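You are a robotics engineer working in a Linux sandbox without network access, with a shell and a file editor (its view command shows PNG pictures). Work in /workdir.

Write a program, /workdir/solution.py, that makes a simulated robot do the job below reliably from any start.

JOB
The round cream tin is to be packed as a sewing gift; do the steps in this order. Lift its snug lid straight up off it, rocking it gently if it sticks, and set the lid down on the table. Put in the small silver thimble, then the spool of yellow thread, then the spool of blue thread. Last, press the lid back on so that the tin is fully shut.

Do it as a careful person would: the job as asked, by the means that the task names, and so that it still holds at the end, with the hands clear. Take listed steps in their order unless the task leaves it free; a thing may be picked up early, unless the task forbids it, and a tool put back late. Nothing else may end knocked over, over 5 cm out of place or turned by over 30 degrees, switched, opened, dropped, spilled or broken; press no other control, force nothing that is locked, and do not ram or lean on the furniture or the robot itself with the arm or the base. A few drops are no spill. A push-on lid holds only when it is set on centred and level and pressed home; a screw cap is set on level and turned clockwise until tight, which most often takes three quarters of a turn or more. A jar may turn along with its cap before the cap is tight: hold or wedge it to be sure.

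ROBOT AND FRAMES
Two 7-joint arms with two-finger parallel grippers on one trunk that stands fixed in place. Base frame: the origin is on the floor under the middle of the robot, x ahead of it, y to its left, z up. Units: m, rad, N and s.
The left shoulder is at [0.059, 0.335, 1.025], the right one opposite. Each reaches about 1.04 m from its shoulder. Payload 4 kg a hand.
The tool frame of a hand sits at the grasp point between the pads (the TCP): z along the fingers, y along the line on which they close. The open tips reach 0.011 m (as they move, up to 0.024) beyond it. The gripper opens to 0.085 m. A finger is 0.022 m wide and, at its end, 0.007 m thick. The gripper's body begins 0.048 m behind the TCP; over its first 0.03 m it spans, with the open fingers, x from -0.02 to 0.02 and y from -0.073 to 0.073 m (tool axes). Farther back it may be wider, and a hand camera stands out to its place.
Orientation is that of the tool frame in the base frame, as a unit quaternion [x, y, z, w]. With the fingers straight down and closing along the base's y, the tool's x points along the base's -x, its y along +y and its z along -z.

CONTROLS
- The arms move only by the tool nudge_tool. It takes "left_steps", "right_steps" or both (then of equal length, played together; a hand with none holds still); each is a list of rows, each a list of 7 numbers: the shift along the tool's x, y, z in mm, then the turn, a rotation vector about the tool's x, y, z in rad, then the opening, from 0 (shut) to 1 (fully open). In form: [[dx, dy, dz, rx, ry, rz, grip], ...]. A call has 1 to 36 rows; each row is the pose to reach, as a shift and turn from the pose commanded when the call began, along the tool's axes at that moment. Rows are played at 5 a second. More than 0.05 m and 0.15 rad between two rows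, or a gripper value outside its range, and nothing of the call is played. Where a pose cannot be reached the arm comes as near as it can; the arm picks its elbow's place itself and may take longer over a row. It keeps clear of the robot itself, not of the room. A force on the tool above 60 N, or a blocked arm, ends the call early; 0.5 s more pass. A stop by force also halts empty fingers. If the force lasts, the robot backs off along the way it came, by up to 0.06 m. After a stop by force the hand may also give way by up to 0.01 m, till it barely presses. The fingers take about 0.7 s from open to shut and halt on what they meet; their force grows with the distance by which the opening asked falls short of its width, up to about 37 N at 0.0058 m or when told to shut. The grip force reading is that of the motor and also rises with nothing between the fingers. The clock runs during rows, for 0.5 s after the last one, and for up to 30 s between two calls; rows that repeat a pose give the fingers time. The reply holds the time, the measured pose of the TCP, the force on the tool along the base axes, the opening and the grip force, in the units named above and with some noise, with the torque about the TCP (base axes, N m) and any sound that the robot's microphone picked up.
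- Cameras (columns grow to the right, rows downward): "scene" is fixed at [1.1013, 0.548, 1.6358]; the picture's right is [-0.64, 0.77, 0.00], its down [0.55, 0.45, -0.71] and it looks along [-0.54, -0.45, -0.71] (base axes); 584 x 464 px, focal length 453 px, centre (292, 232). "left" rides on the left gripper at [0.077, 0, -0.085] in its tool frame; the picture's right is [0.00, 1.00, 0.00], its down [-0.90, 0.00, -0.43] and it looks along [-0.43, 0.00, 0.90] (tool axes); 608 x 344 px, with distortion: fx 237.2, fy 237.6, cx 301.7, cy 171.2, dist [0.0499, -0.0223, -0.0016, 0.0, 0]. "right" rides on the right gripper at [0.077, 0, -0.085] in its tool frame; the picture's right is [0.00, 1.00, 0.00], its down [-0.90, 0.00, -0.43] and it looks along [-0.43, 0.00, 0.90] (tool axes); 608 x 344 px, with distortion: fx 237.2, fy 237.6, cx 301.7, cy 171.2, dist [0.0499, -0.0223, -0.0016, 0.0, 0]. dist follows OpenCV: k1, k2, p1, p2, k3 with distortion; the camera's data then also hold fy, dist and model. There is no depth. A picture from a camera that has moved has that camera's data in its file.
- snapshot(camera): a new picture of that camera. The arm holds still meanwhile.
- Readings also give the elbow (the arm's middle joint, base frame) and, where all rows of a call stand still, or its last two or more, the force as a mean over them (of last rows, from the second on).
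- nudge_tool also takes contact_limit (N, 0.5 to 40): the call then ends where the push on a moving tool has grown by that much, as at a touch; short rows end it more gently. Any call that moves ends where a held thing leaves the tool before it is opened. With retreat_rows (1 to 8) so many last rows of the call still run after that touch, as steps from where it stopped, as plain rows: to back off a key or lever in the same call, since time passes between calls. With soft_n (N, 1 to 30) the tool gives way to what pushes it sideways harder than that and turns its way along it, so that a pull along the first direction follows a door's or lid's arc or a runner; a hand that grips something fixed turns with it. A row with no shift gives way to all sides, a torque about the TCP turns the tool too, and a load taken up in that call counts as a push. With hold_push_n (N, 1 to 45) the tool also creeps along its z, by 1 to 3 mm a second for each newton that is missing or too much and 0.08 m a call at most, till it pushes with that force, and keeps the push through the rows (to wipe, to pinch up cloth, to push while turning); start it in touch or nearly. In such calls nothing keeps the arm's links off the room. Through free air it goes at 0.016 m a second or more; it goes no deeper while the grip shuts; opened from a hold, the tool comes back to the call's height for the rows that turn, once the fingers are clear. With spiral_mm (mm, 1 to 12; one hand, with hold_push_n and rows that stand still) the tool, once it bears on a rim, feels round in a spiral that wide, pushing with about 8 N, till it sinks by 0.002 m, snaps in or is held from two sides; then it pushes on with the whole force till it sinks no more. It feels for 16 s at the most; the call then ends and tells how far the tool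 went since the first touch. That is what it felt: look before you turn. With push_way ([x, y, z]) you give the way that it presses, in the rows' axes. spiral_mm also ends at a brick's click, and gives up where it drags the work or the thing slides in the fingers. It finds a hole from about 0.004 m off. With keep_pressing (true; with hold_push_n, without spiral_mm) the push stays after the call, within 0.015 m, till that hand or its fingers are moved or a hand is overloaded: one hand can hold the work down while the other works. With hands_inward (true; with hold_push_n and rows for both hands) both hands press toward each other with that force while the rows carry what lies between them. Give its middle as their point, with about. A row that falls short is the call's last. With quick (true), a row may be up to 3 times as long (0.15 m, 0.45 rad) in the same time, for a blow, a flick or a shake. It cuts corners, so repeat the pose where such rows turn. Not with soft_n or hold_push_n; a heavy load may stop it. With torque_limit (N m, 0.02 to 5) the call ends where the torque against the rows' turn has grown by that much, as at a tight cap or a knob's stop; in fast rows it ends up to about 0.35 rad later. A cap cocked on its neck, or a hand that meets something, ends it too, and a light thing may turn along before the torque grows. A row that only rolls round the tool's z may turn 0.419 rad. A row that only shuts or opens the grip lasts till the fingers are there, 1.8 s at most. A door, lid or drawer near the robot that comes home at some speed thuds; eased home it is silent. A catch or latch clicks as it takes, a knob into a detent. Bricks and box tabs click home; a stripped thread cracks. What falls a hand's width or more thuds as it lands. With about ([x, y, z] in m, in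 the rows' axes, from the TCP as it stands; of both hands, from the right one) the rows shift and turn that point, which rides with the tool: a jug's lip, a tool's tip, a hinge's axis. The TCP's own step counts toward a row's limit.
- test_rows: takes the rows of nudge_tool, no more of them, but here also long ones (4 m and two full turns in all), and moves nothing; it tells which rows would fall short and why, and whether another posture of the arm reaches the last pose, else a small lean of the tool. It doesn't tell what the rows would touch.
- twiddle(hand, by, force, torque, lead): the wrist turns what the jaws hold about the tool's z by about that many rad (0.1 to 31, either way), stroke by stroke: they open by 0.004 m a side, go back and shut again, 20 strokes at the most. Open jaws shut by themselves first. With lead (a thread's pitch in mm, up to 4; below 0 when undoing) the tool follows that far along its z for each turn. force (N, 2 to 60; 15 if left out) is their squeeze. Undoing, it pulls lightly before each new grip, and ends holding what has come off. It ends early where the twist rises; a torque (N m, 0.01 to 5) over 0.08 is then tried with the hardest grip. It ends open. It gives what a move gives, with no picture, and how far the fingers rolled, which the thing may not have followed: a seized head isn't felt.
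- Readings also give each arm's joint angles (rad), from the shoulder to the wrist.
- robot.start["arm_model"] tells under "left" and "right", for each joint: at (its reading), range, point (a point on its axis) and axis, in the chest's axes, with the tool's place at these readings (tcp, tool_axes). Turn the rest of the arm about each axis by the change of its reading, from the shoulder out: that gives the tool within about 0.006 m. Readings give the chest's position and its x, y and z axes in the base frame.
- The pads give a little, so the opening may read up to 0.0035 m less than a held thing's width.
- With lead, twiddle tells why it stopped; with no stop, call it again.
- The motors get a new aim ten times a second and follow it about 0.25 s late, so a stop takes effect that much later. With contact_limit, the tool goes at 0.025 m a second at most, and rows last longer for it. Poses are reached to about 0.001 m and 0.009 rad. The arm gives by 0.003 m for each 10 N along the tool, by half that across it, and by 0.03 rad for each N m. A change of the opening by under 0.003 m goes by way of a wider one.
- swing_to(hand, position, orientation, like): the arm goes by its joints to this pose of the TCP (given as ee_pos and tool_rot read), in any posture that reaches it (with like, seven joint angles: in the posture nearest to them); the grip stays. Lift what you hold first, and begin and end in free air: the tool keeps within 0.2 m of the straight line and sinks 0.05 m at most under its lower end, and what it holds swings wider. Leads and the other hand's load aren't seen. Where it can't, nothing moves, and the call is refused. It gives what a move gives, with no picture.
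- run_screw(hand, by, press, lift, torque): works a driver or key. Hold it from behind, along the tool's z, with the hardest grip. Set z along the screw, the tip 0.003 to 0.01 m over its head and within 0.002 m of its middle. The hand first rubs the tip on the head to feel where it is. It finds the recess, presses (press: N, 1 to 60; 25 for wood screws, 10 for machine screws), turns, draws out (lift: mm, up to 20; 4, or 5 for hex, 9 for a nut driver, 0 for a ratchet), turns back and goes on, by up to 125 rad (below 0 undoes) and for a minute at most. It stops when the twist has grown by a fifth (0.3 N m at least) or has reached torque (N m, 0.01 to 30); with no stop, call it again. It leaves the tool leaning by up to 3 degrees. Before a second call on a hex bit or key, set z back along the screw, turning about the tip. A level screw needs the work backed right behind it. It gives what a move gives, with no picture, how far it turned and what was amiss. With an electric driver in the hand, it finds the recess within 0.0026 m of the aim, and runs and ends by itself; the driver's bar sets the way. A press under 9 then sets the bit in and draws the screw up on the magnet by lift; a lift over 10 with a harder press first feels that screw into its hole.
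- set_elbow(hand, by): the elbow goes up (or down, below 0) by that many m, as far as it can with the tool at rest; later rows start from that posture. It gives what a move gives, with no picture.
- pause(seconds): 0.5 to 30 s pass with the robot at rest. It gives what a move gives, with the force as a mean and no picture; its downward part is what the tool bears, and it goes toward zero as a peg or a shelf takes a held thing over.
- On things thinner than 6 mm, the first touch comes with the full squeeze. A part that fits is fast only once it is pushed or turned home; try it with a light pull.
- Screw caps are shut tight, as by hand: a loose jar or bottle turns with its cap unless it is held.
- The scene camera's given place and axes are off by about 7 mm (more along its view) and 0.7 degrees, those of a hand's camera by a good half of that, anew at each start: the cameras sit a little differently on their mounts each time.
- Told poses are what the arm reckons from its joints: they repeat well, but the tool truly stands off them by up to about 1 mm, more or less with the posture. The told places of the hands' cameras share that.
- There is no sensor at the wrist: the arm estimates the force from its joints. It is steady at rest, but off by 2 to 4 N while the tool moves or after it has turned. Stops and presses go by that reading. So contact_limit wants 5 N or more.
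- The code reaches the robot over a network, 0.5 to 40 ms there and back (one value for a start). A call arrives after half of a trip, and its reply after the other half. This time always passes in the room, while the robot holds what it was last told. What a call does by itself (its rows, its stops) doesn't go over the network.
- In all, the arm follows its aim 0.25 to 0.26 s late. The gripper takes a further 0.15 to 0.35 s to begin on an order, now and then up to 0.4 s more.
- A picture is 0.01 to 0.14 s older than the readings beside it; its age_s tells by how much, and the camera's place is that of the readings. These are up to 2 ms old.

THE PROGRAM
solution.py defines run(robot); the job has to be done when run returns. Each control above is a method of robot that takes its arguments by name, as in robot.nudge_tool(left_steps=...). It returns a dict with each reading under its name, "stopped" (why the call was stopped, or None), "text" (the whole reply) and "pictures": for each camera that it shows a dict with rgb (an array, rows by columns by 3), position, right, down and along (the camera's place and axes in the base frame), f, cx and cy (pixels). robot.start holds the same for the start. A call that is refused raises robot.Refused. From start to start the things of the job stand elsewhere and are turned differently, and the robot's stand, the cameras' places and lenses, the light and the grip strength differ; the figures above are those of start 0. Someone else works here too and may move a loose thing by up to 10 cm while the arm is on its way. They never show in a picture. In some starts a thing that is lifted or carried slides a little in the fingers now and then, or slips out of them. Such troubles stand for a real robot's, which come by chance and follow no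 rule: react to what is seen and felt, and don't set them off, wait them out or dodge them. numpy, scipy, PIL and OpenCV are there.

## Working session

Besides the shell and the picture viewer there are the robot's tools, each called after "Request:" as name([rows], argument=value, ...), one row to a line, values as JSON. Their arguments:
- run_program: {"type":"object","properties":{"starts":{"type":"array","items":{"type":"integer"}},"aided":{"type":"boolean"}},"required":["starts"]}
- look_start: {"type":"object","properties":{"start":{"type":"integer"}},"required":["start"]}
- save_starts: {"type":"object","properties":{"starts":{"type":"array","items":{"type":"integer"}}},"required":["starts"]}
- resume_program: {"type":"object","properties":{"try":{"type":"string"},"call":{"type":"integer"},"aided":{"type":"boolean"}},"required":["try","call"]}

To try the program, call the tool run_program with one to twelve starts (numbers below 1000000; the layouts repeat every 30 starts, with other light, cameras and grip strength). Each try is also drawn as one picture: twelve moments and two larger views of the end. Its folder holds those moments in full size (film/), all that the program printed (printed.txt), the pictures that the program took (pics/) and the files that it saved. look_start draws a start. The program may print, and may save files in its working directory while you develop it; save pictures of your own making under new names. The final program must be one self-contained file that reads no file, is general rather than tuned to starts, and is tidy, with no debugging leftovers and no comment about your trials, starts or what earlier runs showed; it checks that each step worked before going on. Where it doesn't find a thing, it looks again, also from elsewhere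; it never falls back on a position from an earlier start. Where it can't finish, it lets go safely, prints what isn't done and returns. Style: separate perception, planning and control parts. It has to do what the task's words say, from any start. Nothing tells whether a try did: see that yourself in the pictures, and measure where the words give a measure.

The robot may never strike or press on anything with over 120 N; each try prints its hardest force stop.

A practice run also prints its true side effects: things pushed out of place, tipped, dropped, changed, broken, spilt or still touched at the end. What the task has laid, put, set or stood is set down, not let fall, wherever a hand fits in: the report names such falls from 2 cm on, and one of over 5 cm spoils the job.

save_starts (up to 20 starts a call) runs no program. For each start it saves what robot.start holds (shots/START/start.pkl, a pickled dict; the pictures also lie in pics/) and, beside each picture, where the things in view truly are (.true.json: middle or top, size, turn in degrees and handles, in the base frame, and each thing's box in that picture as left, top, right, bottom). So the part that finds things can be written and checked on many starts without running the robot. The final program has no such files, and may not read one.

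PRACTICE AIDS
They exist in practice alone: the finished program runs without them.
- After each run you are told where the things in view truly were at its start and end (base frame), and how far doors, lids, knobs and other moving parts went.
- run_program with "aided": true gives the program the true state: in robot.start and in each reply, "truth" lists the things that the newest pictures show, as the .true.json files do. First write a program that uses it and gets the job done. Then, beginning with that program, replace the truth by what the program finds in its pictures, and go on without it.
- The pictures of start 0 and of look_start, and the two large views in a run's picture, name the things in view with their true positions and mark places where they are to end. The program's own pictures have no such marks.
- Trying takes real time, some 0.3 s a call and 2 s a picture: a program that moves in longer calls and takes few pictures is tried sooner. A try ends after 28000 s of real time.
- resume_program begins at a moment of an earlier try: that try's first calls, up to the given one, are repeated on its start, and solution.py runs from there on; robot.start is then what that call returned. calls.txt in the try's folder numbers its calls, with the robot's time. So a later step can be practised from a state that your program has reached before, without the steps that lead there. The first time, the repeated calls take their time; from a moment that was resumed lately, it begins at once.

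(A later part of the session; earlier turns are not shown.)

Request:
run_program(starts=[2,5,17,15,34,23,26,16], aided=true)

```text
start 2: the program ran to its end; ended at 128 s after 119 calls; force stops 0; side effects: none; picture: runs/009_start2/film.png
truly, at the start (base frame, m): button tin middle [0.64, 0.0, 0.822], turned -90.0 degrees; thimble middle [0.727, 0.284, 0.791], turned 125.0 degrees; thread spool middle [0.732, -0.335, 0.801], turned 151.0 degrees; thread spool middle [0.616, -0.318, 0.801], turned 68.0 degrees; lid middle [0.64, 0.0, 0.868], turned -90.0 degrees
truly, at the end (base frame, m): button tin middle [0.64, 0.0, 0.822], turned -90.0 degrees; lid middle [0.64, 0.0, 0.868], turned -90.0 degrees; spare crest button middle [0.815, 0.06, 0.785], turned 40.0 degrees; spare crest button middle [0.83, 0.1, 0.785], turned -70.0 degrees; spare crest button middle [0.885, 0.11, 0.785], turned -150.0 degrees; white dish middle [0.84, 0.26, 0.79], turned -90.0 degrees; sewn crest button middle [0.92, -0.261, 0.786], turned -89.0 degrees; marking chalk middle [1.023, 0.083, 0.786], turned -70.0 degrees; fine brass chain middle [0.968, -0.238, 0.788]; sewn crest button middle [0.955, -0.26, 0.786], turned -58.0 degrees; thread spool middle [0.97, 0.255, 0.801], turned -90.0 degrees; chain-nose pliers middle [1.014, -0.186, 0.788], turned -103.0 degrees
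truly, parts that move: chain-nose pliers grip turns from 21 (shut) to 0 (open) degrees: 20.8 at the start, 20.8 to 20.8 on the way, 20.8 at the end; chain-nose pliers grip turns from 17 (shut) to 0 (open) degrees: 17 at the start, 17 to 17 on the way, 17 at the end; chain-nose pliers grip turns from 17 (shut) to 0 (open) degrees: 17 at the start, 17 to 17 on the way, 17 at the end
END [0.851, 0.885]
SOUNDS ['heard: pop', 'heard: snap']

start 5: the program ran to its end; ended at 129 s after 119 calls; force stops 0; side effects: none; picture: runs/009_start5/film.png
truly, at the start (base frame, m): button tin middle [0.64, 0.05, 0.822], turned -90.0 degrees; thimble middle [0.677, 0.253, 0.791], turned -178.0 degrees; thread spool middle [0.594, -0.347, 0.801], turned 176.0 degrees; thread spool middle [0.698, -0.41, 0.801], turned -178.0 degrees; lid middle [0.64, 0.05, 0.868], turned -90.0 degrees
truly, at the end (base frame, m): button tin middle [0.64, 0.05, 0.822], turned -90.0 degrees; lid middle [0.64, 0.05, 0.868], turned -90.0 degrees; spare crest button middle [0.815, 0.11, 0.785], turned 40.0 degrees; spare crest button middle [0.83, 0.15, 0.785], turned -70.0 degrees; spare crest button middle [0.885, 0.16, 0.785], turned -150.0 degrees; white dish middle [0.84, 0.31, 0.79], turned -90.0 degrees; marking chalk middle [1.023, 0.133, 0.786], turned -70.0 degrees; fine brass chain middle [0.968, -0.188, 0.788]; thread spool middle [0.97, 0.305, 0.801], turned -90.0 degrees; chain-nose pliers middle [1.014, -0.136, 0.788], turned -103.0 degrees
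truly, parts that move: chain-nose pliers grip turns from 21 (shut) to 0 (open) degrees: 20.8 at the start, 20.8 to 20.8 on the way, 20.8 at the end; chain-nose pliers grip turns from 17 (shut) to 0 (open) degrees: 17 at the start, 17 to 17 on the way, 17 at the end
END [0.851, 0.885]
SOUNDS ['heard: pop', 'heard: snap']

start 17: the program ran to its end; ended at 135 s after 120 calls; force stops 0; side effects: none; picture: runs/009_start17/film.png
truly, at the start (base frame, m): button tin middle [0.64, 0.1, 0.822], turned -90.0 degrees; thimble middle [0.608, 0.322, 0.791], turned 163.0 degrees; thread spool middle [0.584, -0.333, 0.801], turned 83.0 degrees; thread spool middle [0.701, -0.035, 0.801], turned -79.0 degrees; lid middle [0.64, 0.1, 0.868], turned -90.0 degrees
truly, at the end (base frame, m): button tin middle [0.64, 0.1, 0.822], turned -90.0 degrees; lid middle [0.64, 0.1, 0.868], turned -91.0 degrees; spare crest button middle [0.815, 0.16, 0.785], turned 40.0 degrees; spare crest button middle [0.83, 0.2, 0.785], turned -70.0 degrees; spare crest button middle [0.885, 0.21, 0.785], turned -150.0 degrees; white dish middle [0.84, 0.36, 0.79], turned -90.0 degrees; marking chalk middle [1.023, 0.183, 0.786], turned -70.0 degrees; fine brass chain middle [0.968, -0.138, 0.788]; thread spool middle [0.97, 0.355, 0.801], turned -90.0 degrees
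truly, parts that move: chain-nose pliers grip turns from 17 (shut) to 0 (open) degrees: 17 at the start, 17 to 17 on the way, 17 at the end
SWING [2.016, -0.731, 1.473, 1.67, 0.935, 1.431, 2.129] [-0.478, 0.244, -0.387, 1.637, 0.197, 1.044, 2.761] [0.5165 0.4288 1.0437] [0.5165 0.4288 1.0437] 9.4
END [0.851, 0.885]
SOUNDS ['heard: pop', 'heard: snap']

start 15: the program ran to its end; ended at 137 s after 120 calls; force stops 0; side effects: none; picture: runs/009_start15/film.png
truly, at the start (base frame, m): button tin middle [0.64, 0.0, 0.822], turned -90.0 degrees; thimble middle [0.585, 0.29, 0.791], turned 10.0 degrees; thread spool middle [0.7, -0.273, 0.801], turned 31.0 degrees; thread spool middle [0.723, -0.358, 0.801], turned 108.0 degrees; lid middle [0.64, 0.0, 0.868], turned -90.0 degrees
truly, at the end (base frame, m): button tin middle [0.64, 0.0, 0.822], turned -90.0 degrees; lid middle [0.64, 0.0, 0.868], turned -92.0 degrees; spare crest button middle [0.815, 0.06, 0.785], turned 40.0 degrees; spare crest button middle [0.83, 0.1, 0.785], turned -70.0 degrees; spare crest button middle [0.885, 0.11, 0.785], turned -150.0 degrees; white dish middle [0.84, 0.26, 0.79], turned -90.0 degrees; sewn crest button middle [0.92, -0.261, 0.786], turned -89.0 degrees; marking chalk middle [1.023, 0.083, 0.786], turned -70.0 degrees; fine brass chain middle [0.968, -0.238, 0.788]; sewn crest button middle [0.955, -0.26, 0.786], turned -58.0 degrees; chain-nose pliers middle [1.014, -0.186, 0.788], turned -103.0 degrees
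truly, parts that move: chain-nose pliers grip turns from 21 (shut) to 0 (open) degrees: 20.8 at the start, 20.8 to 20.8 on the way, 20.8 at the end; chain-nose pliers grip turns from 21 (shut) to 0 (open) degrees: 20.8 at the start, 20.8 to 20.8 on the way, 20.8 at the end; chain-nose pliers grip turns from 17 (shut) to 0 (open) degrees: 17 at the start, 17 to 17 on the way, 17 at the end; chain-nose pliers grip turns from 17 (shut) to 0 (open) degrees: 17 at the start, 17 to 17 on the way, 17 at the end
SWING [2.096, -0.482, 1.751, 1.695, 0.66, 1.201, 2.358] [-0.414, 0.227, -0.429, 1.663, 0.197, 1.033, 2.756] [ 0.5166 -0.3785  1.0439] [ 0.5166 -0.3785  1.0439] 11.2
END [0.851, 0.885]
SOUNDS ['heard: pop', 'heard: snap']

start 34: the program ran to its end; ended at 140 s after 126 calls; force stops 0; side effects: none; picture: runs/009_start34/film.png
truly, at the start (base frame, m): button tin middle [0.64, 0.0, 0.822], turned -90.0 degrees; thimble middle [0.744, 0.141, 0.791], turned 35.0 degrees; thread spool middle [0.637, -0.419, 0.801], turned -34.0 degrees; thread spool middle [0.63, -0.207, 0.801], turned -83.0 degrees; lid middle [0.64, 0.0, 0.868], turned -90.0 degrees
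truly, at the end (base frame, m): button tin middle [0.64, 0.0, 0.822], turned -90.0 degrees; lid middle [0.64, 0.0, 0.868], turned -90.0 degrees; spare crest button middle [0.815, 0.06, 0.785], turned 40.0 degrees; spare crest button middle [0.83, 0.1, 0.785], turned -70.0 degrees; spare crest button middle [0.885, 0.11, 0.785], turned -150.0 degrees; white dish middle [0.84, 0.26, 0.79], turned -90.0 degrees; sewn crest button middle [0.92, -0.261, 0.786], turned -89.0 degrees; marking chalk middle [1.023, 0.083, 0.786], turned -70.0 degrees; fine brass chain middle [0.968, -0.238, 0.788]; sewn crest button middle [0.955, -0.26, 0.786], turned -58.0 degrees; thread spool middle [0.97, 0.255, 0.801], turned -90.0 degrees; chain-nose pliers middle [1.014, -0.186, 0.788], turned -103.0 degrees
truly, parts that move: chain-nose pliers grip turns from 21 (shut) to 0 (open) degrees: 20.8 at the start, 20.8 to 20.8 on the way, 20.8 at the end; chain-nose pliers grip turns from 17 (shut) to 0 (open) degrees: 17 at the start, 17 to 17 on the way, 17 at the end
SWING [2.079, -0.634, 1.55, 1.698, 0.838, 1.332, 2.199] [-0.426, 0.234, -0.443, 1.658, 0.201, 1.04, 2.751] [ 0.5169 -0.3796  1.0434] [ 0.5169 -0.3796  1.0434] 11.5
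MOVED thimble [0.744 0.141 0.78 ] {'name': 'thimble', 'centre': [0.769, 0.205, 0.791], 'size': [0.018, 0.018, 0.022], 'yaw': 46.0, 'tilt': 0, 'foot_top_z': [0.78, 0.802]}
END [0.851, 0.885]
SOUNDS ['heard: pop', 'heard: snap']

start 23: the program ran to its end; ended at 129 s after 121 calls; force stops 0; side effects: none; picture: runs/009_start23/film.png
truly, at the start (base frame, m): button tin middle [0.44, 0.1, 0.822], turned -90.0 degrees; thimble middle [0.522, 0.243, 0.791], turned 28.0 degrees; thread spool middle [0.335, -0.081, 0.801], turned 10.0 degrees; thread spool middle [0.372, -0.286, 0.801], turned -55.0 degrees; lid middle [0.44, 0.1, 0.868], turned -90.0 degrees; spare crest button middle [0.615, 0.16, 0.785], turned 40.0 degrees; spare crest button middle [0.63, 0.2, 0.785], turned -70.0 degrees
truly, at the end (base frame, m): button tin middle [0.44, 0.1, 0.822], turned -90.0 degrees; lid middle [0.44, 0.1, 0.868], turned -90.0 degrees; spare crest button middle [0.615, 0.16, 0.785], turned 40.0 degrees; spare crest button middle [0.63, 0.2, 0.785], turned -70.0 degrees; spare crest button middle [0.685, 0.21, 0.785], turned -150.0 degrees; white dish middle [0.64, 0.36, 0.79], turned -90.0 degrees; sewn crest button middle [0.72, -0.161, 0.786], turned -89.0 degrees; marking chalk middle [0.823, 0.183, 0.786], turned -70.0 degrees; fine brass chain middle [0.768, -0.138, 0.788]; sewn crest button middle [0.755, -0.16, 0.786], turned -58.0 degrees; thread spool middle [0.77, 0.355, 0.801], turned -90.0 degrees
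SWING [-0.698, -0.25, -0.291, 2.098, -0.038, 1.035, 3.0] [0.216, -0.278, 0.372, 2.112, 0.227, 1.065, 2.641] [0.317  0.4285 1.0437] [0.317  0.4285 1.0437] 5.4
SWING [0.447, -0.284, 0.129, 2.128, 0.127, 1.063, 2.763] [0.447, -0.284, 0.127, 2.128, 0.129, 1.063, 2.761] [ 0.3162 -0.2798  1.0438] [ 0.3162 -0.2798  1.0438] 8.1
END [0.851, 0.885]
SOUNDS ['heard: pop', 'heard: snap']

start 26: the program ran to its end; ended at 111 s after 114 calls; force stops 0; side effects: none; picture: runs/009_start26/film.png
truly, at the start (base frame, m): button tin middle [0.64, 0.05, 0.822], turned -90.0 degrees; thimble middle [0.688, 0.495, 0.791], turned 17.0 degrees; thread spool middle [0.691, -0.154, 0.801], turned 39.0 degrees; thread spool middle [0.581, -0.29, 0.801], turned 133.0 degrees; lid middle [0.64, 0.05, 0.868], turned -90.0 degrees
truly, at the end (base frame, m): button tin middle [0.641, 0.051, 0.822], turned -90.0 degrees; thimble middle [0.641, 0.025, 0.795], turned 111.0 degrees; thread spool middle [0.593, -0.161, 0.794], turned 29.0 degrees; thread spool middle [0.607, 0.041, 0.805], turned 139.0 degrees; button middle [0.651, 0.101, 0.786], turned -90.0 degrees; button middle [0.686, 0.081, 0.786], turned -57.0 degrees; button middle [0.606, 0.091, 0.786], turned 42.0 degrees; button middle [0.696, 0.041, 0.786], turned -24.0 degrees; button middle [0.671, 0.001, 0.786], turned 9.0 degrees; spare crest button middle [0.815, 0.11, 0.785], turned 40.0 degrees; spare crest button middle [0.83, 0.15, 0.785], turned -70.0 degrees; lid middle [0.641, 0.302, 0.797], turned -69.0 degrees; spare crest button middle [0.885, 0.16, 0.785], turned -150.0 degrees; white dish middle [0.84, 0.31, 0.79], turned -90.0 degrees; marking chalk middle [1.023, 0.133, 0.786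], turned -70.0 degrees
truly, parts that move: chain-nose pliers grip turns from 17 (shut) to 0 (open) degrees: 17 at the start, 17 to 17 on the way, 17 at the end
MOVED yellow spool [ 0.691 -0.154  0.78 ] {'name': 'thread spool', 'centre': [0.607, -0.184, 0.801], 'size': [0.028, 0.028, 0.043], 'yaw': 39.0, 'tilt': 0, 'foot_top_z': [0.78, 0.823]}
LOST yellow spool
MOVED yellow spool [ 0.607 -0.184  0.78 ] {'name': 'thread spool', 'centre': [0.593, -0.161, 0.794], 'size': [0.028, 0.028, 0.043], 'yaw': 29.0, 'tilt': 90, 'foot_top_z': [0.777, 0.811]}
LOST lid

start 16: the program ran to its end; ended at 129 s after 121 calls; force stops 0; side effects: none; picture: runs/009_start16/film.png
truly, at the start (base frame, m): button tin middle [0.49, 0.05, 0.822], turned -90.0 degrees; thimble middle [0.425, 0.392, 0.791], turned 133.0 degrees; thread spool middle [0.547, -0.111, 0.801], turned -19.0 degrees; thread spool middle [0.472, -0.412, 0.801], turned -54.0 degrees; lid middle [0.49, 0.05, 0.868], turned -90.0 degrees
truly, at the end (base frame, m): button tin middle [0.49, 0.05, 0.822], turned -90.0 degrees; lid middle [0.49, 0.05, 0.868], turned -90.0 degrees; spare crest button middle [0.665, 0.11, 0.785], turned 40.0 degrees; spare crest button middle [0.68, 0.15, 0.785], turned -70.0 degrees; spare crest button middle [0.735, 0.16, 0.785], turned -150.0 degrees; white dish middle [0.69, 0.31, 0.79], turned -90.0 degrees; sewn crest button middle [0.77, -0.211, 0.786], turned -89.0 degrees; marking chalk middle [0.873, 0.133, 0.786], turned -70.0 degrees; fine brass chain middle [0.818, -0.188, 0.788]; sewn crest button middle [0.805, -0.21, 0.786], turned -58.0 degrees; thread spool middle [0.82, 0.305, 0.801], turned -90.0 degrees; chain-nose pliers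 middle [0.864, -0.136, 0.788], turned -103.0 degrees
truly, parts that move: chain-nose pliers grip turns from 17 (shut) to 0 (open) degrees: 17 at the start, 17 to 17 on the way, 17 at the end; chain-nose pliers grip turns from 21 (shut) to 0 (open) degrees: 20.8 at the start, 20.8 to 20.8 on the way, 20.8 at the end
SWING [-0.134, -0.15, -0.026, 2.035, 0.066, 1.016, 2.862] [0.18, -0.162, 0.236, 2.04, 0.129, 1.025, 2.786] [0.3664 0.3789 1.0442] [0.3664 0.3789 1.0442] 4.1
SWING [0.002, -0.161, -0.051, 2.044, 0.061, 1.016, 2.864] [0.305, -0.171, 0.202, 2.051, 0.126, 1.023, 2.787] [ 0.3663 -0.3297  1.0441] [ 0.3663 -0.3297  1.0441] 7.6
END [0.851, 0.885]
SOUNDS ['heard: pop', 'heard: snap']
```

```bash
cd /workdir; for d in runs/009*; do echo $d; grep "heard\|out of reach\|left the tool" $d/trace.txt | grep -v SOUNDS| cut -c1-190; done
```

```text
runs/009_start15
  #14 20.7  move<take_lid R [0.6396, -0.0006, 0.9141] F [-1.3, 0.5, -4.4] o 0.0203 q7 2.726  ['heard: pop']  lid[0.64, -0.001, 0.888]/0
  #116 135.7  feel R [0.6399, 0.0007, 0.8919] F [-2.6, -1.4, 2.4] o 0.0359 q7 2.704 stopped in row 10 (right hand): TOUCH ['heard: snap'] 
runs/009_start16
  #15 17.1  move<take_lid R [0.4911, 0.0494, 0.9134] F [-0.5, 1.5, -0.7] o 0.0199 q7 2.838  ['heard: pop']  lid[0.49, 0.049, 0.888]/0
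  #117 127.4  feel R [0.489, 0.0497, 0.8923] F [-0.7, -0.4, 1.9] o 0.0357 q7 2.564 stopped in row 9 (right hand): TOUCH ['heard: snap'] 
runs/009_start17
  #14 21.7  move<take_lid L [0.642, 0.0989, 0.9162] F [-0.1, 2.0, -1.6] o 0.0207 q7 2.674  ['heard: pop']  lid[0.64, 0.099, 0.888]/0
  #116 133.8  feel L [0.6373, 0.1003, 0.8924] F [-0.6, 0.5, 3.4] o 0.0352 q7 2.653 stopped in row 9 (left hand): TOUCH ['heard: snap'] 
runs/009_start2
  #11 10.8  set_fingers<take_lid L [0.6399, 0.0002, 0.8934] F [0.6, 1.0, -0.4] o 0.0203 q7 2.752  ['heard: pop']  lid[0.64, 0.0, 0.867]/0
  #115 126.5  feel L [0.6371, -0.0001, 0.8904] F [0.8, 1.6, -1.1] o 0.0508 q7 2.737 stopped in row 10 (left hand): TOUCH ['heard: snap'] 
runs/009_start23
  #13 14.9  set_fingers<take_lid L [0.4388, 0.0999, 0.8927] F [0.5, -0.8, 1.8] o 0.0212 q7 2.887  ['heard: pop']  lid[0.44, 0.1, 0.867]/0
  #117 127.1  feel L [0.441, 0.0999, 0.8924] F [-1.1, 0.0, 1.6] o 0.0356 q7 2.672 stopped in row 7 (left hand): TOUCH ['heard: snap'] 
runs/009_start26
  #13 13.2  move<take_lid L [0.6397, 0.0506, 0.9143] F [-0.3, -0.6, -2.3] o 0.0209 q7 2.726  ['heard: pop']  tin[0.641, 0.051, 0.822]/0 lid[0.641, 0.051, 0.888]/0
  #106 107.2  move L [0.64, 0.3013, 0.8436] F [1.3, 1.5, -1.6] o 0.0 q7 2.7 stopped in row 1 (left hand): the held thing left the tool  
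runs/009_start34
  #14 20.9  move<take_lid L [0.6399, 0.0003, 0.9143] F [-0.8, -0.7, -1.4] o 0.0213 q7 2.897  ['heard: pop']  lid[0.64, 0.0, 0.888]/0
  #122 138.6  feel L [0.6424, -0.0006, 0.8925] F [-1.6, -0.5, 1.7] o 0.0355 q7 2.822 stopped in row 9 (left hand): TOUCH ['heard: snap'] 
runs/009_start5
  #13 13.1  move<take_lid L [0.6402, 0.0501, 0.9147] F [0.0, 0.6, -2.0] o 0.0209 q7 2.719  ['heard: pop']  lid[0.64, 0.05, 0.888]/0
  #115 127.3  feel L [0.6424, 0.0491, 0.8925] F [-1.0, 1.6, 2.6] o 0.036 q7 2.716 stopped in row 10 (left hand): TOUCH ['heard: snap']  spool[0.639, 0.058, 0.805]/0
```

```bash
cd /workdir; ls; ls src dev runs; cat src/00_common.py; cat src/20_planning.py
```

```text
dev
pics
runs
shots
solution.py
src
start0
v
dev:
aided_job.py
base.py
logger.py
mont.py

runs:
003_start0
004_start0
005_start0
006_start0
007_start1
007_start22
008_start13
008_start17
008_start2
008_start21
008_start22
008_start3
008_start4
008_start5
009_start15
009_start16
009_start17
009_start2
009_start23
009_start26
009_start34
009_start5

src:
00_common.py
20_planning.py
30_control.py
"""Pack the sewing tin: lid off, thimble and two spools in, lid pressed home."""

from typing import NamedTuple, Optional

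import cv2
import numpy as np
from scipy import ndimage
from scipy.optimize import least_squares, minimize
from scipy.spatial.transform import Rotation

# =============================================================================
# Dimensions (m, rad)
# =============================================================================

UP = np.array([0.0, 0.0, 1.0])
TABLE_Z = 0.78

TIN_RADIUS = 0.098
TIN_RIM_Z = TABLE_Z + 0.085
TIN_FLOOR_Z = TABLE_Z + 0.004
BUTTON_RADIUS = 0.011
BUTTON_HEIGHT = 0.004

# A lid's place is the middle of its lower edge; its heights count from there.
LID_RADIUS = 0.101
LID_HOME_Z = TABLE_Z + 0.071
LID_HEIGHT = 0.018
KNOB_RADIUS = 0.011
KNOB_WAIST = 0.029
KNOB_TOP = 0.034

SIDES = ("left", "right")
SHOULDER = {"left": np.array([0.06, 0.333, 1.025]), "right": np.array([0.06, -0.333, 1.025])}
ARM_LENGTH = 0.724          # shoulder to wrist, the elbow still slightly bent
HAND_LENGTH = 0.3235        # wrist to pinch point
PINCH_DEPTH = 0.014         # TCP to pinch point
TIP_DEPTH = 0.010           # pinch point to finger tips
FINGER_HALF_WIDTH = 0.011
FULL_OPENING = 0.085


class Kind(NamedTuple):
    """A small round thing that goes into the tin."""
    name: str
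    radius: float
    length: float
    grip_height: float


THIMBLE = Kind("thimble", 0.009, 0.022, 0.014)
YELLOW_SPOOL = Kind("yellow spool", 0.014, 0.043, 0.020)
BLUE_SPOOL = Kind("blue spool", 0.014, 0.043, 0.020)
PACKING_ORDER = (THIMBLE, YELLOW_SPOOL, BLUE_SPOOL)


class Item(NamedTuple):
    """Where such a thing rests: the point under its middle and, if it lies, the way it points."""
    kind: Kind
    foot: np.ndarray
    heading: Optional[float] = None


def at_height(place, z):
    return np.array([place[0], place[1], z], float)


def flat_distance(a, b):
    gap = np.asarray(a)[..., :2] - np.asarray(b)[..., :2]
    return np.hypot(gap[..., 0], gap[..., 1])


def tip_reach(opening):
    """How far the finger tips stand beyond the TCP at this opening."""
    return np.sqrt(0.057 ** 2 - (opening / 2 - 0.006) ** 2) - 0.033


# =============================================================================
# Planning
# =============================================================================

FINGERS_DOWN = Rotation.from_quat([0.0, 1.0, 0.0, 0.0])
TWIST_SIGN = {"left": 1.0, "right": -1.0}
TWIST_MARGIN = np.radians(12)
TWISTS = np.radians(np.arange(15, 271, 15))
PITCHES = np.radians([0, 7, -7, 14, -14, -21, -28, -35])
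AMPLE_ROOM = 0.014
CARRY_Z = TIN_RIM_Z + 0.040


class Pose(NamedTuple):
    """A hand's pinch point, its turn about the vertical, and its lean about the closing line."""
    point: np.ndarray
    yaw: float
    pitch: float = 0.0

    def at(self, point):
        return self._replace(point=np.asarray(point, float))

    def at_z(self, z):
        return self.at(at_height(self.point, z))

    def raised(self, by):
        return self.at(self.point + by * UP)


class Obstacle(NamedTuple):
    """An upright cylinder, solid or only its wall."""
    centre: np.ndarray
    radius: float
    top: float
    hollow: bool = False

    def distance(self, points):
        across = flat_distance(points, self.centre) - self.radius
        if self.hollow:
            across = np.abs(across) - 0.002
        above = points[..., 2] - self.top
        outside = np.hypot(np.maximum(across, 0), np.maximum(above, 0))
        return outside + np.minimum(np.maximum(across, above), 0)


def tin_obstacles(tin):
    return [Obstacle(tin, TIN_RADIUS - 0.002, TIN_RIM_Z, hollow=True)]


def lid_obstacles(lid):
    return [Obstacle(lid, LID_RADIUS, lid[2] + LID_HEIGHT), Obstacle(lid, KNOB_RADIUS, lid[2] + KNOB_TOP)]


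def item_obstacles(item):
    kind = item.kind
    if item.heading is None:
        return [Obstacle(item.foot, kind.radius, item.foot[2] + kind.length)]
    along = kind.length / 4 * np.array([np.cos(item.heading), np.sin(item.heading), 0.0])
    return [Obstacle(item.foot + end * along, 1.2 * kind.radius, item.foot[2] + 2 * kind.radius)
            for end in (-1, 1)]


def hand_rotation(yaw, pitch):
    yaw, pitch = np.broadcast_arrays(yaw, pitch)
    return Rotation.from_euler("ZY", np.stack([yaw, -pitch], axis=-1)) * FINGERS_DOWN


def bearing(side, point):
    way = np.asarray(point)[..., :2] - SHOULDER[side][:2]
    return np.arctan2(way[..., 1], way[..., 0])


def yaw_for(side, point, twist):
    """The wrist's range lies to one side of the arm's own bearing; twist counts into it."""
    return bearing(side, point) + TWIST_SIGN[side] * twist


def twist_of(side, point, yaw):
    return (TWIST_SIGN[side] * (yaw - bearing(side, point))) % (2 * np.pi)


def within_reach(side, point, rotation):
    wrist = point - rotation.apply(HAND_LENGTH * UP)
    return np.linalg.norm(wrist - SHOULDER[side], axis=-1) <= ARM_LENGTH


def tool_frame(side, pose):
    """TCP and rotation for a pose; beyond the arm's reach the hand leans out as little as will do."""
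    way = bearing(side, pose.point)
    leans = np.radians(np.arange(0, 50, 0.25))[:, None] * [np.sin(way), -np.cos(way), 0.0]
    rotations = Rotation.from_rotvec(leans) * hand_rotation(pose.yaw, pose.pitch)
    reaches = within_reach(side, pose.point, rotations)
    rotation = rotations[int(np.argmax(reaches)) if reaches.any() else -1]
    return pose.point - rotation.apply(PINCH_DEPTH * UP), rotation


def hand_spheres(opening):
    """Spheres (x, y, z, radius) that wrap the hand, in tool axes from the pinch point."""
    gap, tip = opening / 2, tip_reach(opening) - PINCH_DEPTH
    quarter = [(0.007, gap + 0.004, tip - 0.004, 0.0045), (0.003, gap + 0.007, tip - 0.015, 0.009),
               (0.003, gap + 0.007, tip - 0.027, 0.009), (0.003, gap + 0.007, tip - 0.039, 0.009),
               (0.006, gap + 0.010, tip - 0.053, 0.014), (0.003, gap + 0.028, tip - 0.057, 0.012),
               (0.003, 0.75 * gap + 0.036, tip - 0.070, 0.012), (0.003, 0.5 * gap + 0.045, tip - 0.084, 0.012),
               (0.003, 0.064, -0.100, 0.012), (0.000, 0.020, -0.082, 0.021)]
    fingers = [(sx * x, sy * y, z, r) for x, y, z, r in quarter for sx in (-1, 1) for sy in (-1, 1)]
    body, plug, camera = (0, 0, -0.135, 0.047), (-0.045, 0, -0.135, 0.022), (0.083, 0, -0.112, 0.024)
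    return np.array(fingers + [body, plug, camera])


def placed_spheres(points, rotations, opening):
    spheres = hand_spheres(opening)
    centres = np.einsum("nij,sj->nsi", rotations.as_matrix(), spheres[:, :3])
    return centres + np.reshape(points, (-1, 1, 3)), spheres[:, 3]


def hand_room(points, rotations, opening, obstacles):
    """The least gap between the hand and the obstacles at each pose, capped at what is ample."""
    centres, radii = placed_spheres(points, rotations, opening)
    room = np.full(len(centres), AMPLE_ROOM)
    for obstacle in obstacles:
        room = np.minimum(room, (obstacle.distance(centres) - radii).min(axis=1))
    return room


def lowest_pinch(pitch):
    """The pinch point's height over a surface when the finger tips just touch it."""
    return TIP_DEPTH * np.cos(pitch) + FINGER_HALF_WIDTH * abs(np.sin(pitch))


def grip_height(item, pitch):
    wanted = item.kind.grip_height if item.heading is None else item.kind.radius
    return max(wanted, lowest_pinch(pitch) + 0.003)


def approach_opening(kind):
    return 2 * kind.radius + 0.020


def release_opening(kind):
    return 2 * kind.radius + 0.009


def best_grasp(side, item, pitch, obstacles):
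    """The roomiest grasp of an item at one pitch, as (merit, pose)."""
    if item.heading is None:
        twists = TWISTS
    else:
        twists = twist_of(side, item.foot, item.heading + np.array([0, np.pi]))
        twists = np.clip(twists, TWIST_MARGIN, 2 * np.pi - TWIST_MARGIN)
    point = item.foot + grip_height(item, pitch) * UP
    yaws = yaw_for(side, point, twists)
    rotations = hand_rotation(yaws, pitch)
    merit = hand_room(point, rotations, approach_opening(item.kind), obstacles) - 0.0005 * twists
    merit[~within_reach(side, point + 0.05 * UP, rotations)] = -np.inf
    best = int(np.argmax(merit))
    return merit[best], Pose(point, yaws[best], pitch)


class SlotTable:
    """For spots on the tin's floor and turns of the hand: the room there is to set one item down."""

    def __init__(self, side, item, pitch, spots, obstacles):
        self.item, self.pitch, self.spots = item, pitch, spots
        self.radius = item.kind.radius if item.heading is None else 0.6 * item.kind.length
        self.points = np.repeat(spots, len(TWISTS), axis=0) + grip_height(item, pitch) * UP
        twists = np.tile(TWISTS, len(spots))
        self.yaws = yaw_for(side, self.points, twists)
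        self.rotations = hand_rotation(self.yaws, pitch)
        room = hand_room(self.points, self.rotations, release_opening(item.kind), obstacles)
        over_rim = self.points * [1, 1, 0] + TIN_RIM_Z * UP
        room[~within_reach(side, over_rim, self.rotations)] = -np.inf
        self.room = (room - 0.0003 * twists).reshape(len(spots), -1)
        for obstacle in obstacles:
            gap = obstacle.distance(spots) - self.radius
            self.room = np.minimum(self.room, gap[:, None])

    def room_beside(self, earlier):
        """Room by [the earlier item's spot, this one's spot, twist]."""
        centres, radii = placed_spheres(self.points, self.rotations, release_opening(self.item.kind))
        top = TIN_FLOOR_Z + earlier.item.kind.length
        low = (centres[..., 2] - radii).min(axis=0) < top + AMPLE_ROOM
        rooms = []
        for spot in self.spots:
            neighbour = Obstacle(spot, earlier.radius, top)
            fingers = (neighbour.distance(centres[:, low]) - radii[low]).min(axis=1).reshape(self.room.shape)
            rooms.append(np.minimum(fingers, (neighbour.distance(self.spots) - self.radius)[:, None]))
        return np.array(rooms, np.float32)

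    def pose(self, spot):
        index = spot * len(TWISTS) + int(np.argmax(self.room[spot]))
        return Pose(self.points[index], self.yaws[index], self.pitch)


def floor_spots(tin):
    steps = np.arange(-0.054, 0.055, 0.009)
    return np.array([(tin[0] + x, tin[1] + y, TIN_FLOOR_Z) for x in steps for y in steps if np.hypot(x, y) < 0.055])


def plan_grasp(item, tin, obstacles, sides=SIDES):
    """The arm and grasp with which an item can both be taken and be set down in the tin, or None."""
    best_merit, best = -0.004, None
    for side in sides:
        for pitch in PITCHES:
            toll = 0.01 * abs(pitch) + 0.1 * max(TWIST_SIGN[side] * (tin[1] - item.foot[1]), 0)
            merit, grasp = best_grasp(side, item, pitch, obstacles)
            if merit - toll > best_merit:
                slots = SlotTable(side, item, pitch, floor_spots(tin), tin_obstacles(tin))
                merit = min(merit, np.sort(slots.room.max(axis=1))[-len(slots.spots) // 4] + 0.004)
                if merit - toll > best_merit:
                    best_merit, best = merit - toll, (side, grasp)
    return best


def plan_slot(side, item, pitch, tin, obstacles, later):
    """The pose in which to set a held item down so that those to come, (side, item, pitch), fit too."""
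    spots = floor_spots(tin)
    gaps = np.min([obstacle.distance(spots) for obstacle in obstacles], axis=0)
    spots = spots[np.argsort(-gaps)[:60]]
    tables = [SlotTable(*job, spots, obstacles) for job in [(side, item, pitch)] + list(later)]

    def along(values, *axes):
        return np.expand_dims(values, [axis for axis in range(len(tables)) if axis not in axes])

    merit = 0.0
    for turn, table in enumerate(tables):
        room = along(table.room.astype(np.float32), turn)
        for before in range(turn):
            room = np.minimum(room, along(table.room_beside(tables[before]), before, turn))
        merit = merit - np.exp(-np.maximum(room.max(axis=-1), -0.02 if turn else -0.1) / 0.003)
    return tables[0].pose(np.unravel_index(np.argmax(merit), merit.shape)[0])


def knob_grasp(side, lid, pitch):
    height = max(KNOB_WAIST, LID_HEIGHT + lowest_pinch(pitch) + 0.0015)
    return Pose(lid + height * UP, yaw_for(side, lid, TWISTS[0]), pitch)


def knob_pitch(side, places):
    """The least pitch with which this arm can carry the lid level over all these places, or None."""
    for pitch in np.radians(np.arange(0, 31, 3)):
        grasps = [knob_grasp(side, at_height(place, LID_CARRY_Z + 0.01), pitch) for place in places]
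        if all(within_reach(side, grasp.point, hand_rotation(grasp.yaw, pitch)) for grasp in grasps):
            return pitch
    return None


LID_CARRY_Z = TIN_RIM_Z + 0.022


def plan_parking(spots, margins, tin, items, sides=SIDES):
    """The arm and the spot of bare table for the lid, well clear of the tin and the items, or None."""
    room = np.minimum(margins, flat_distance(spots, tin) - LID_RADIUS - TIN_RADIUS - 0.015)
    for item in items:
        room = np.minimum(room, flat_distance(spots, item.foot) - LID_RADIUS - 0.035)
    options = []
    for side in sides:
        stretch = np.maximum(flat_distance(spots, SHOULDER[side]) - 0.66, 0)
        merit = np.minimum(room, 0.03) - 0.02 * flat_distance(spots, tin) - 0.3 * stretch
        merit[room < 0] = -np.inf
        if len(merit) and np.isfinite(merit.max()):
            spot = spots[np.argmax(merit)]
            pitch = knob_pitch(side, [tin, spot])
            if pitch is not None:
                options.append((merit.max() - 0.05 * pitch, side, spot))
    return max(options, key=lambda option: option[0])[1:] if options else None
```

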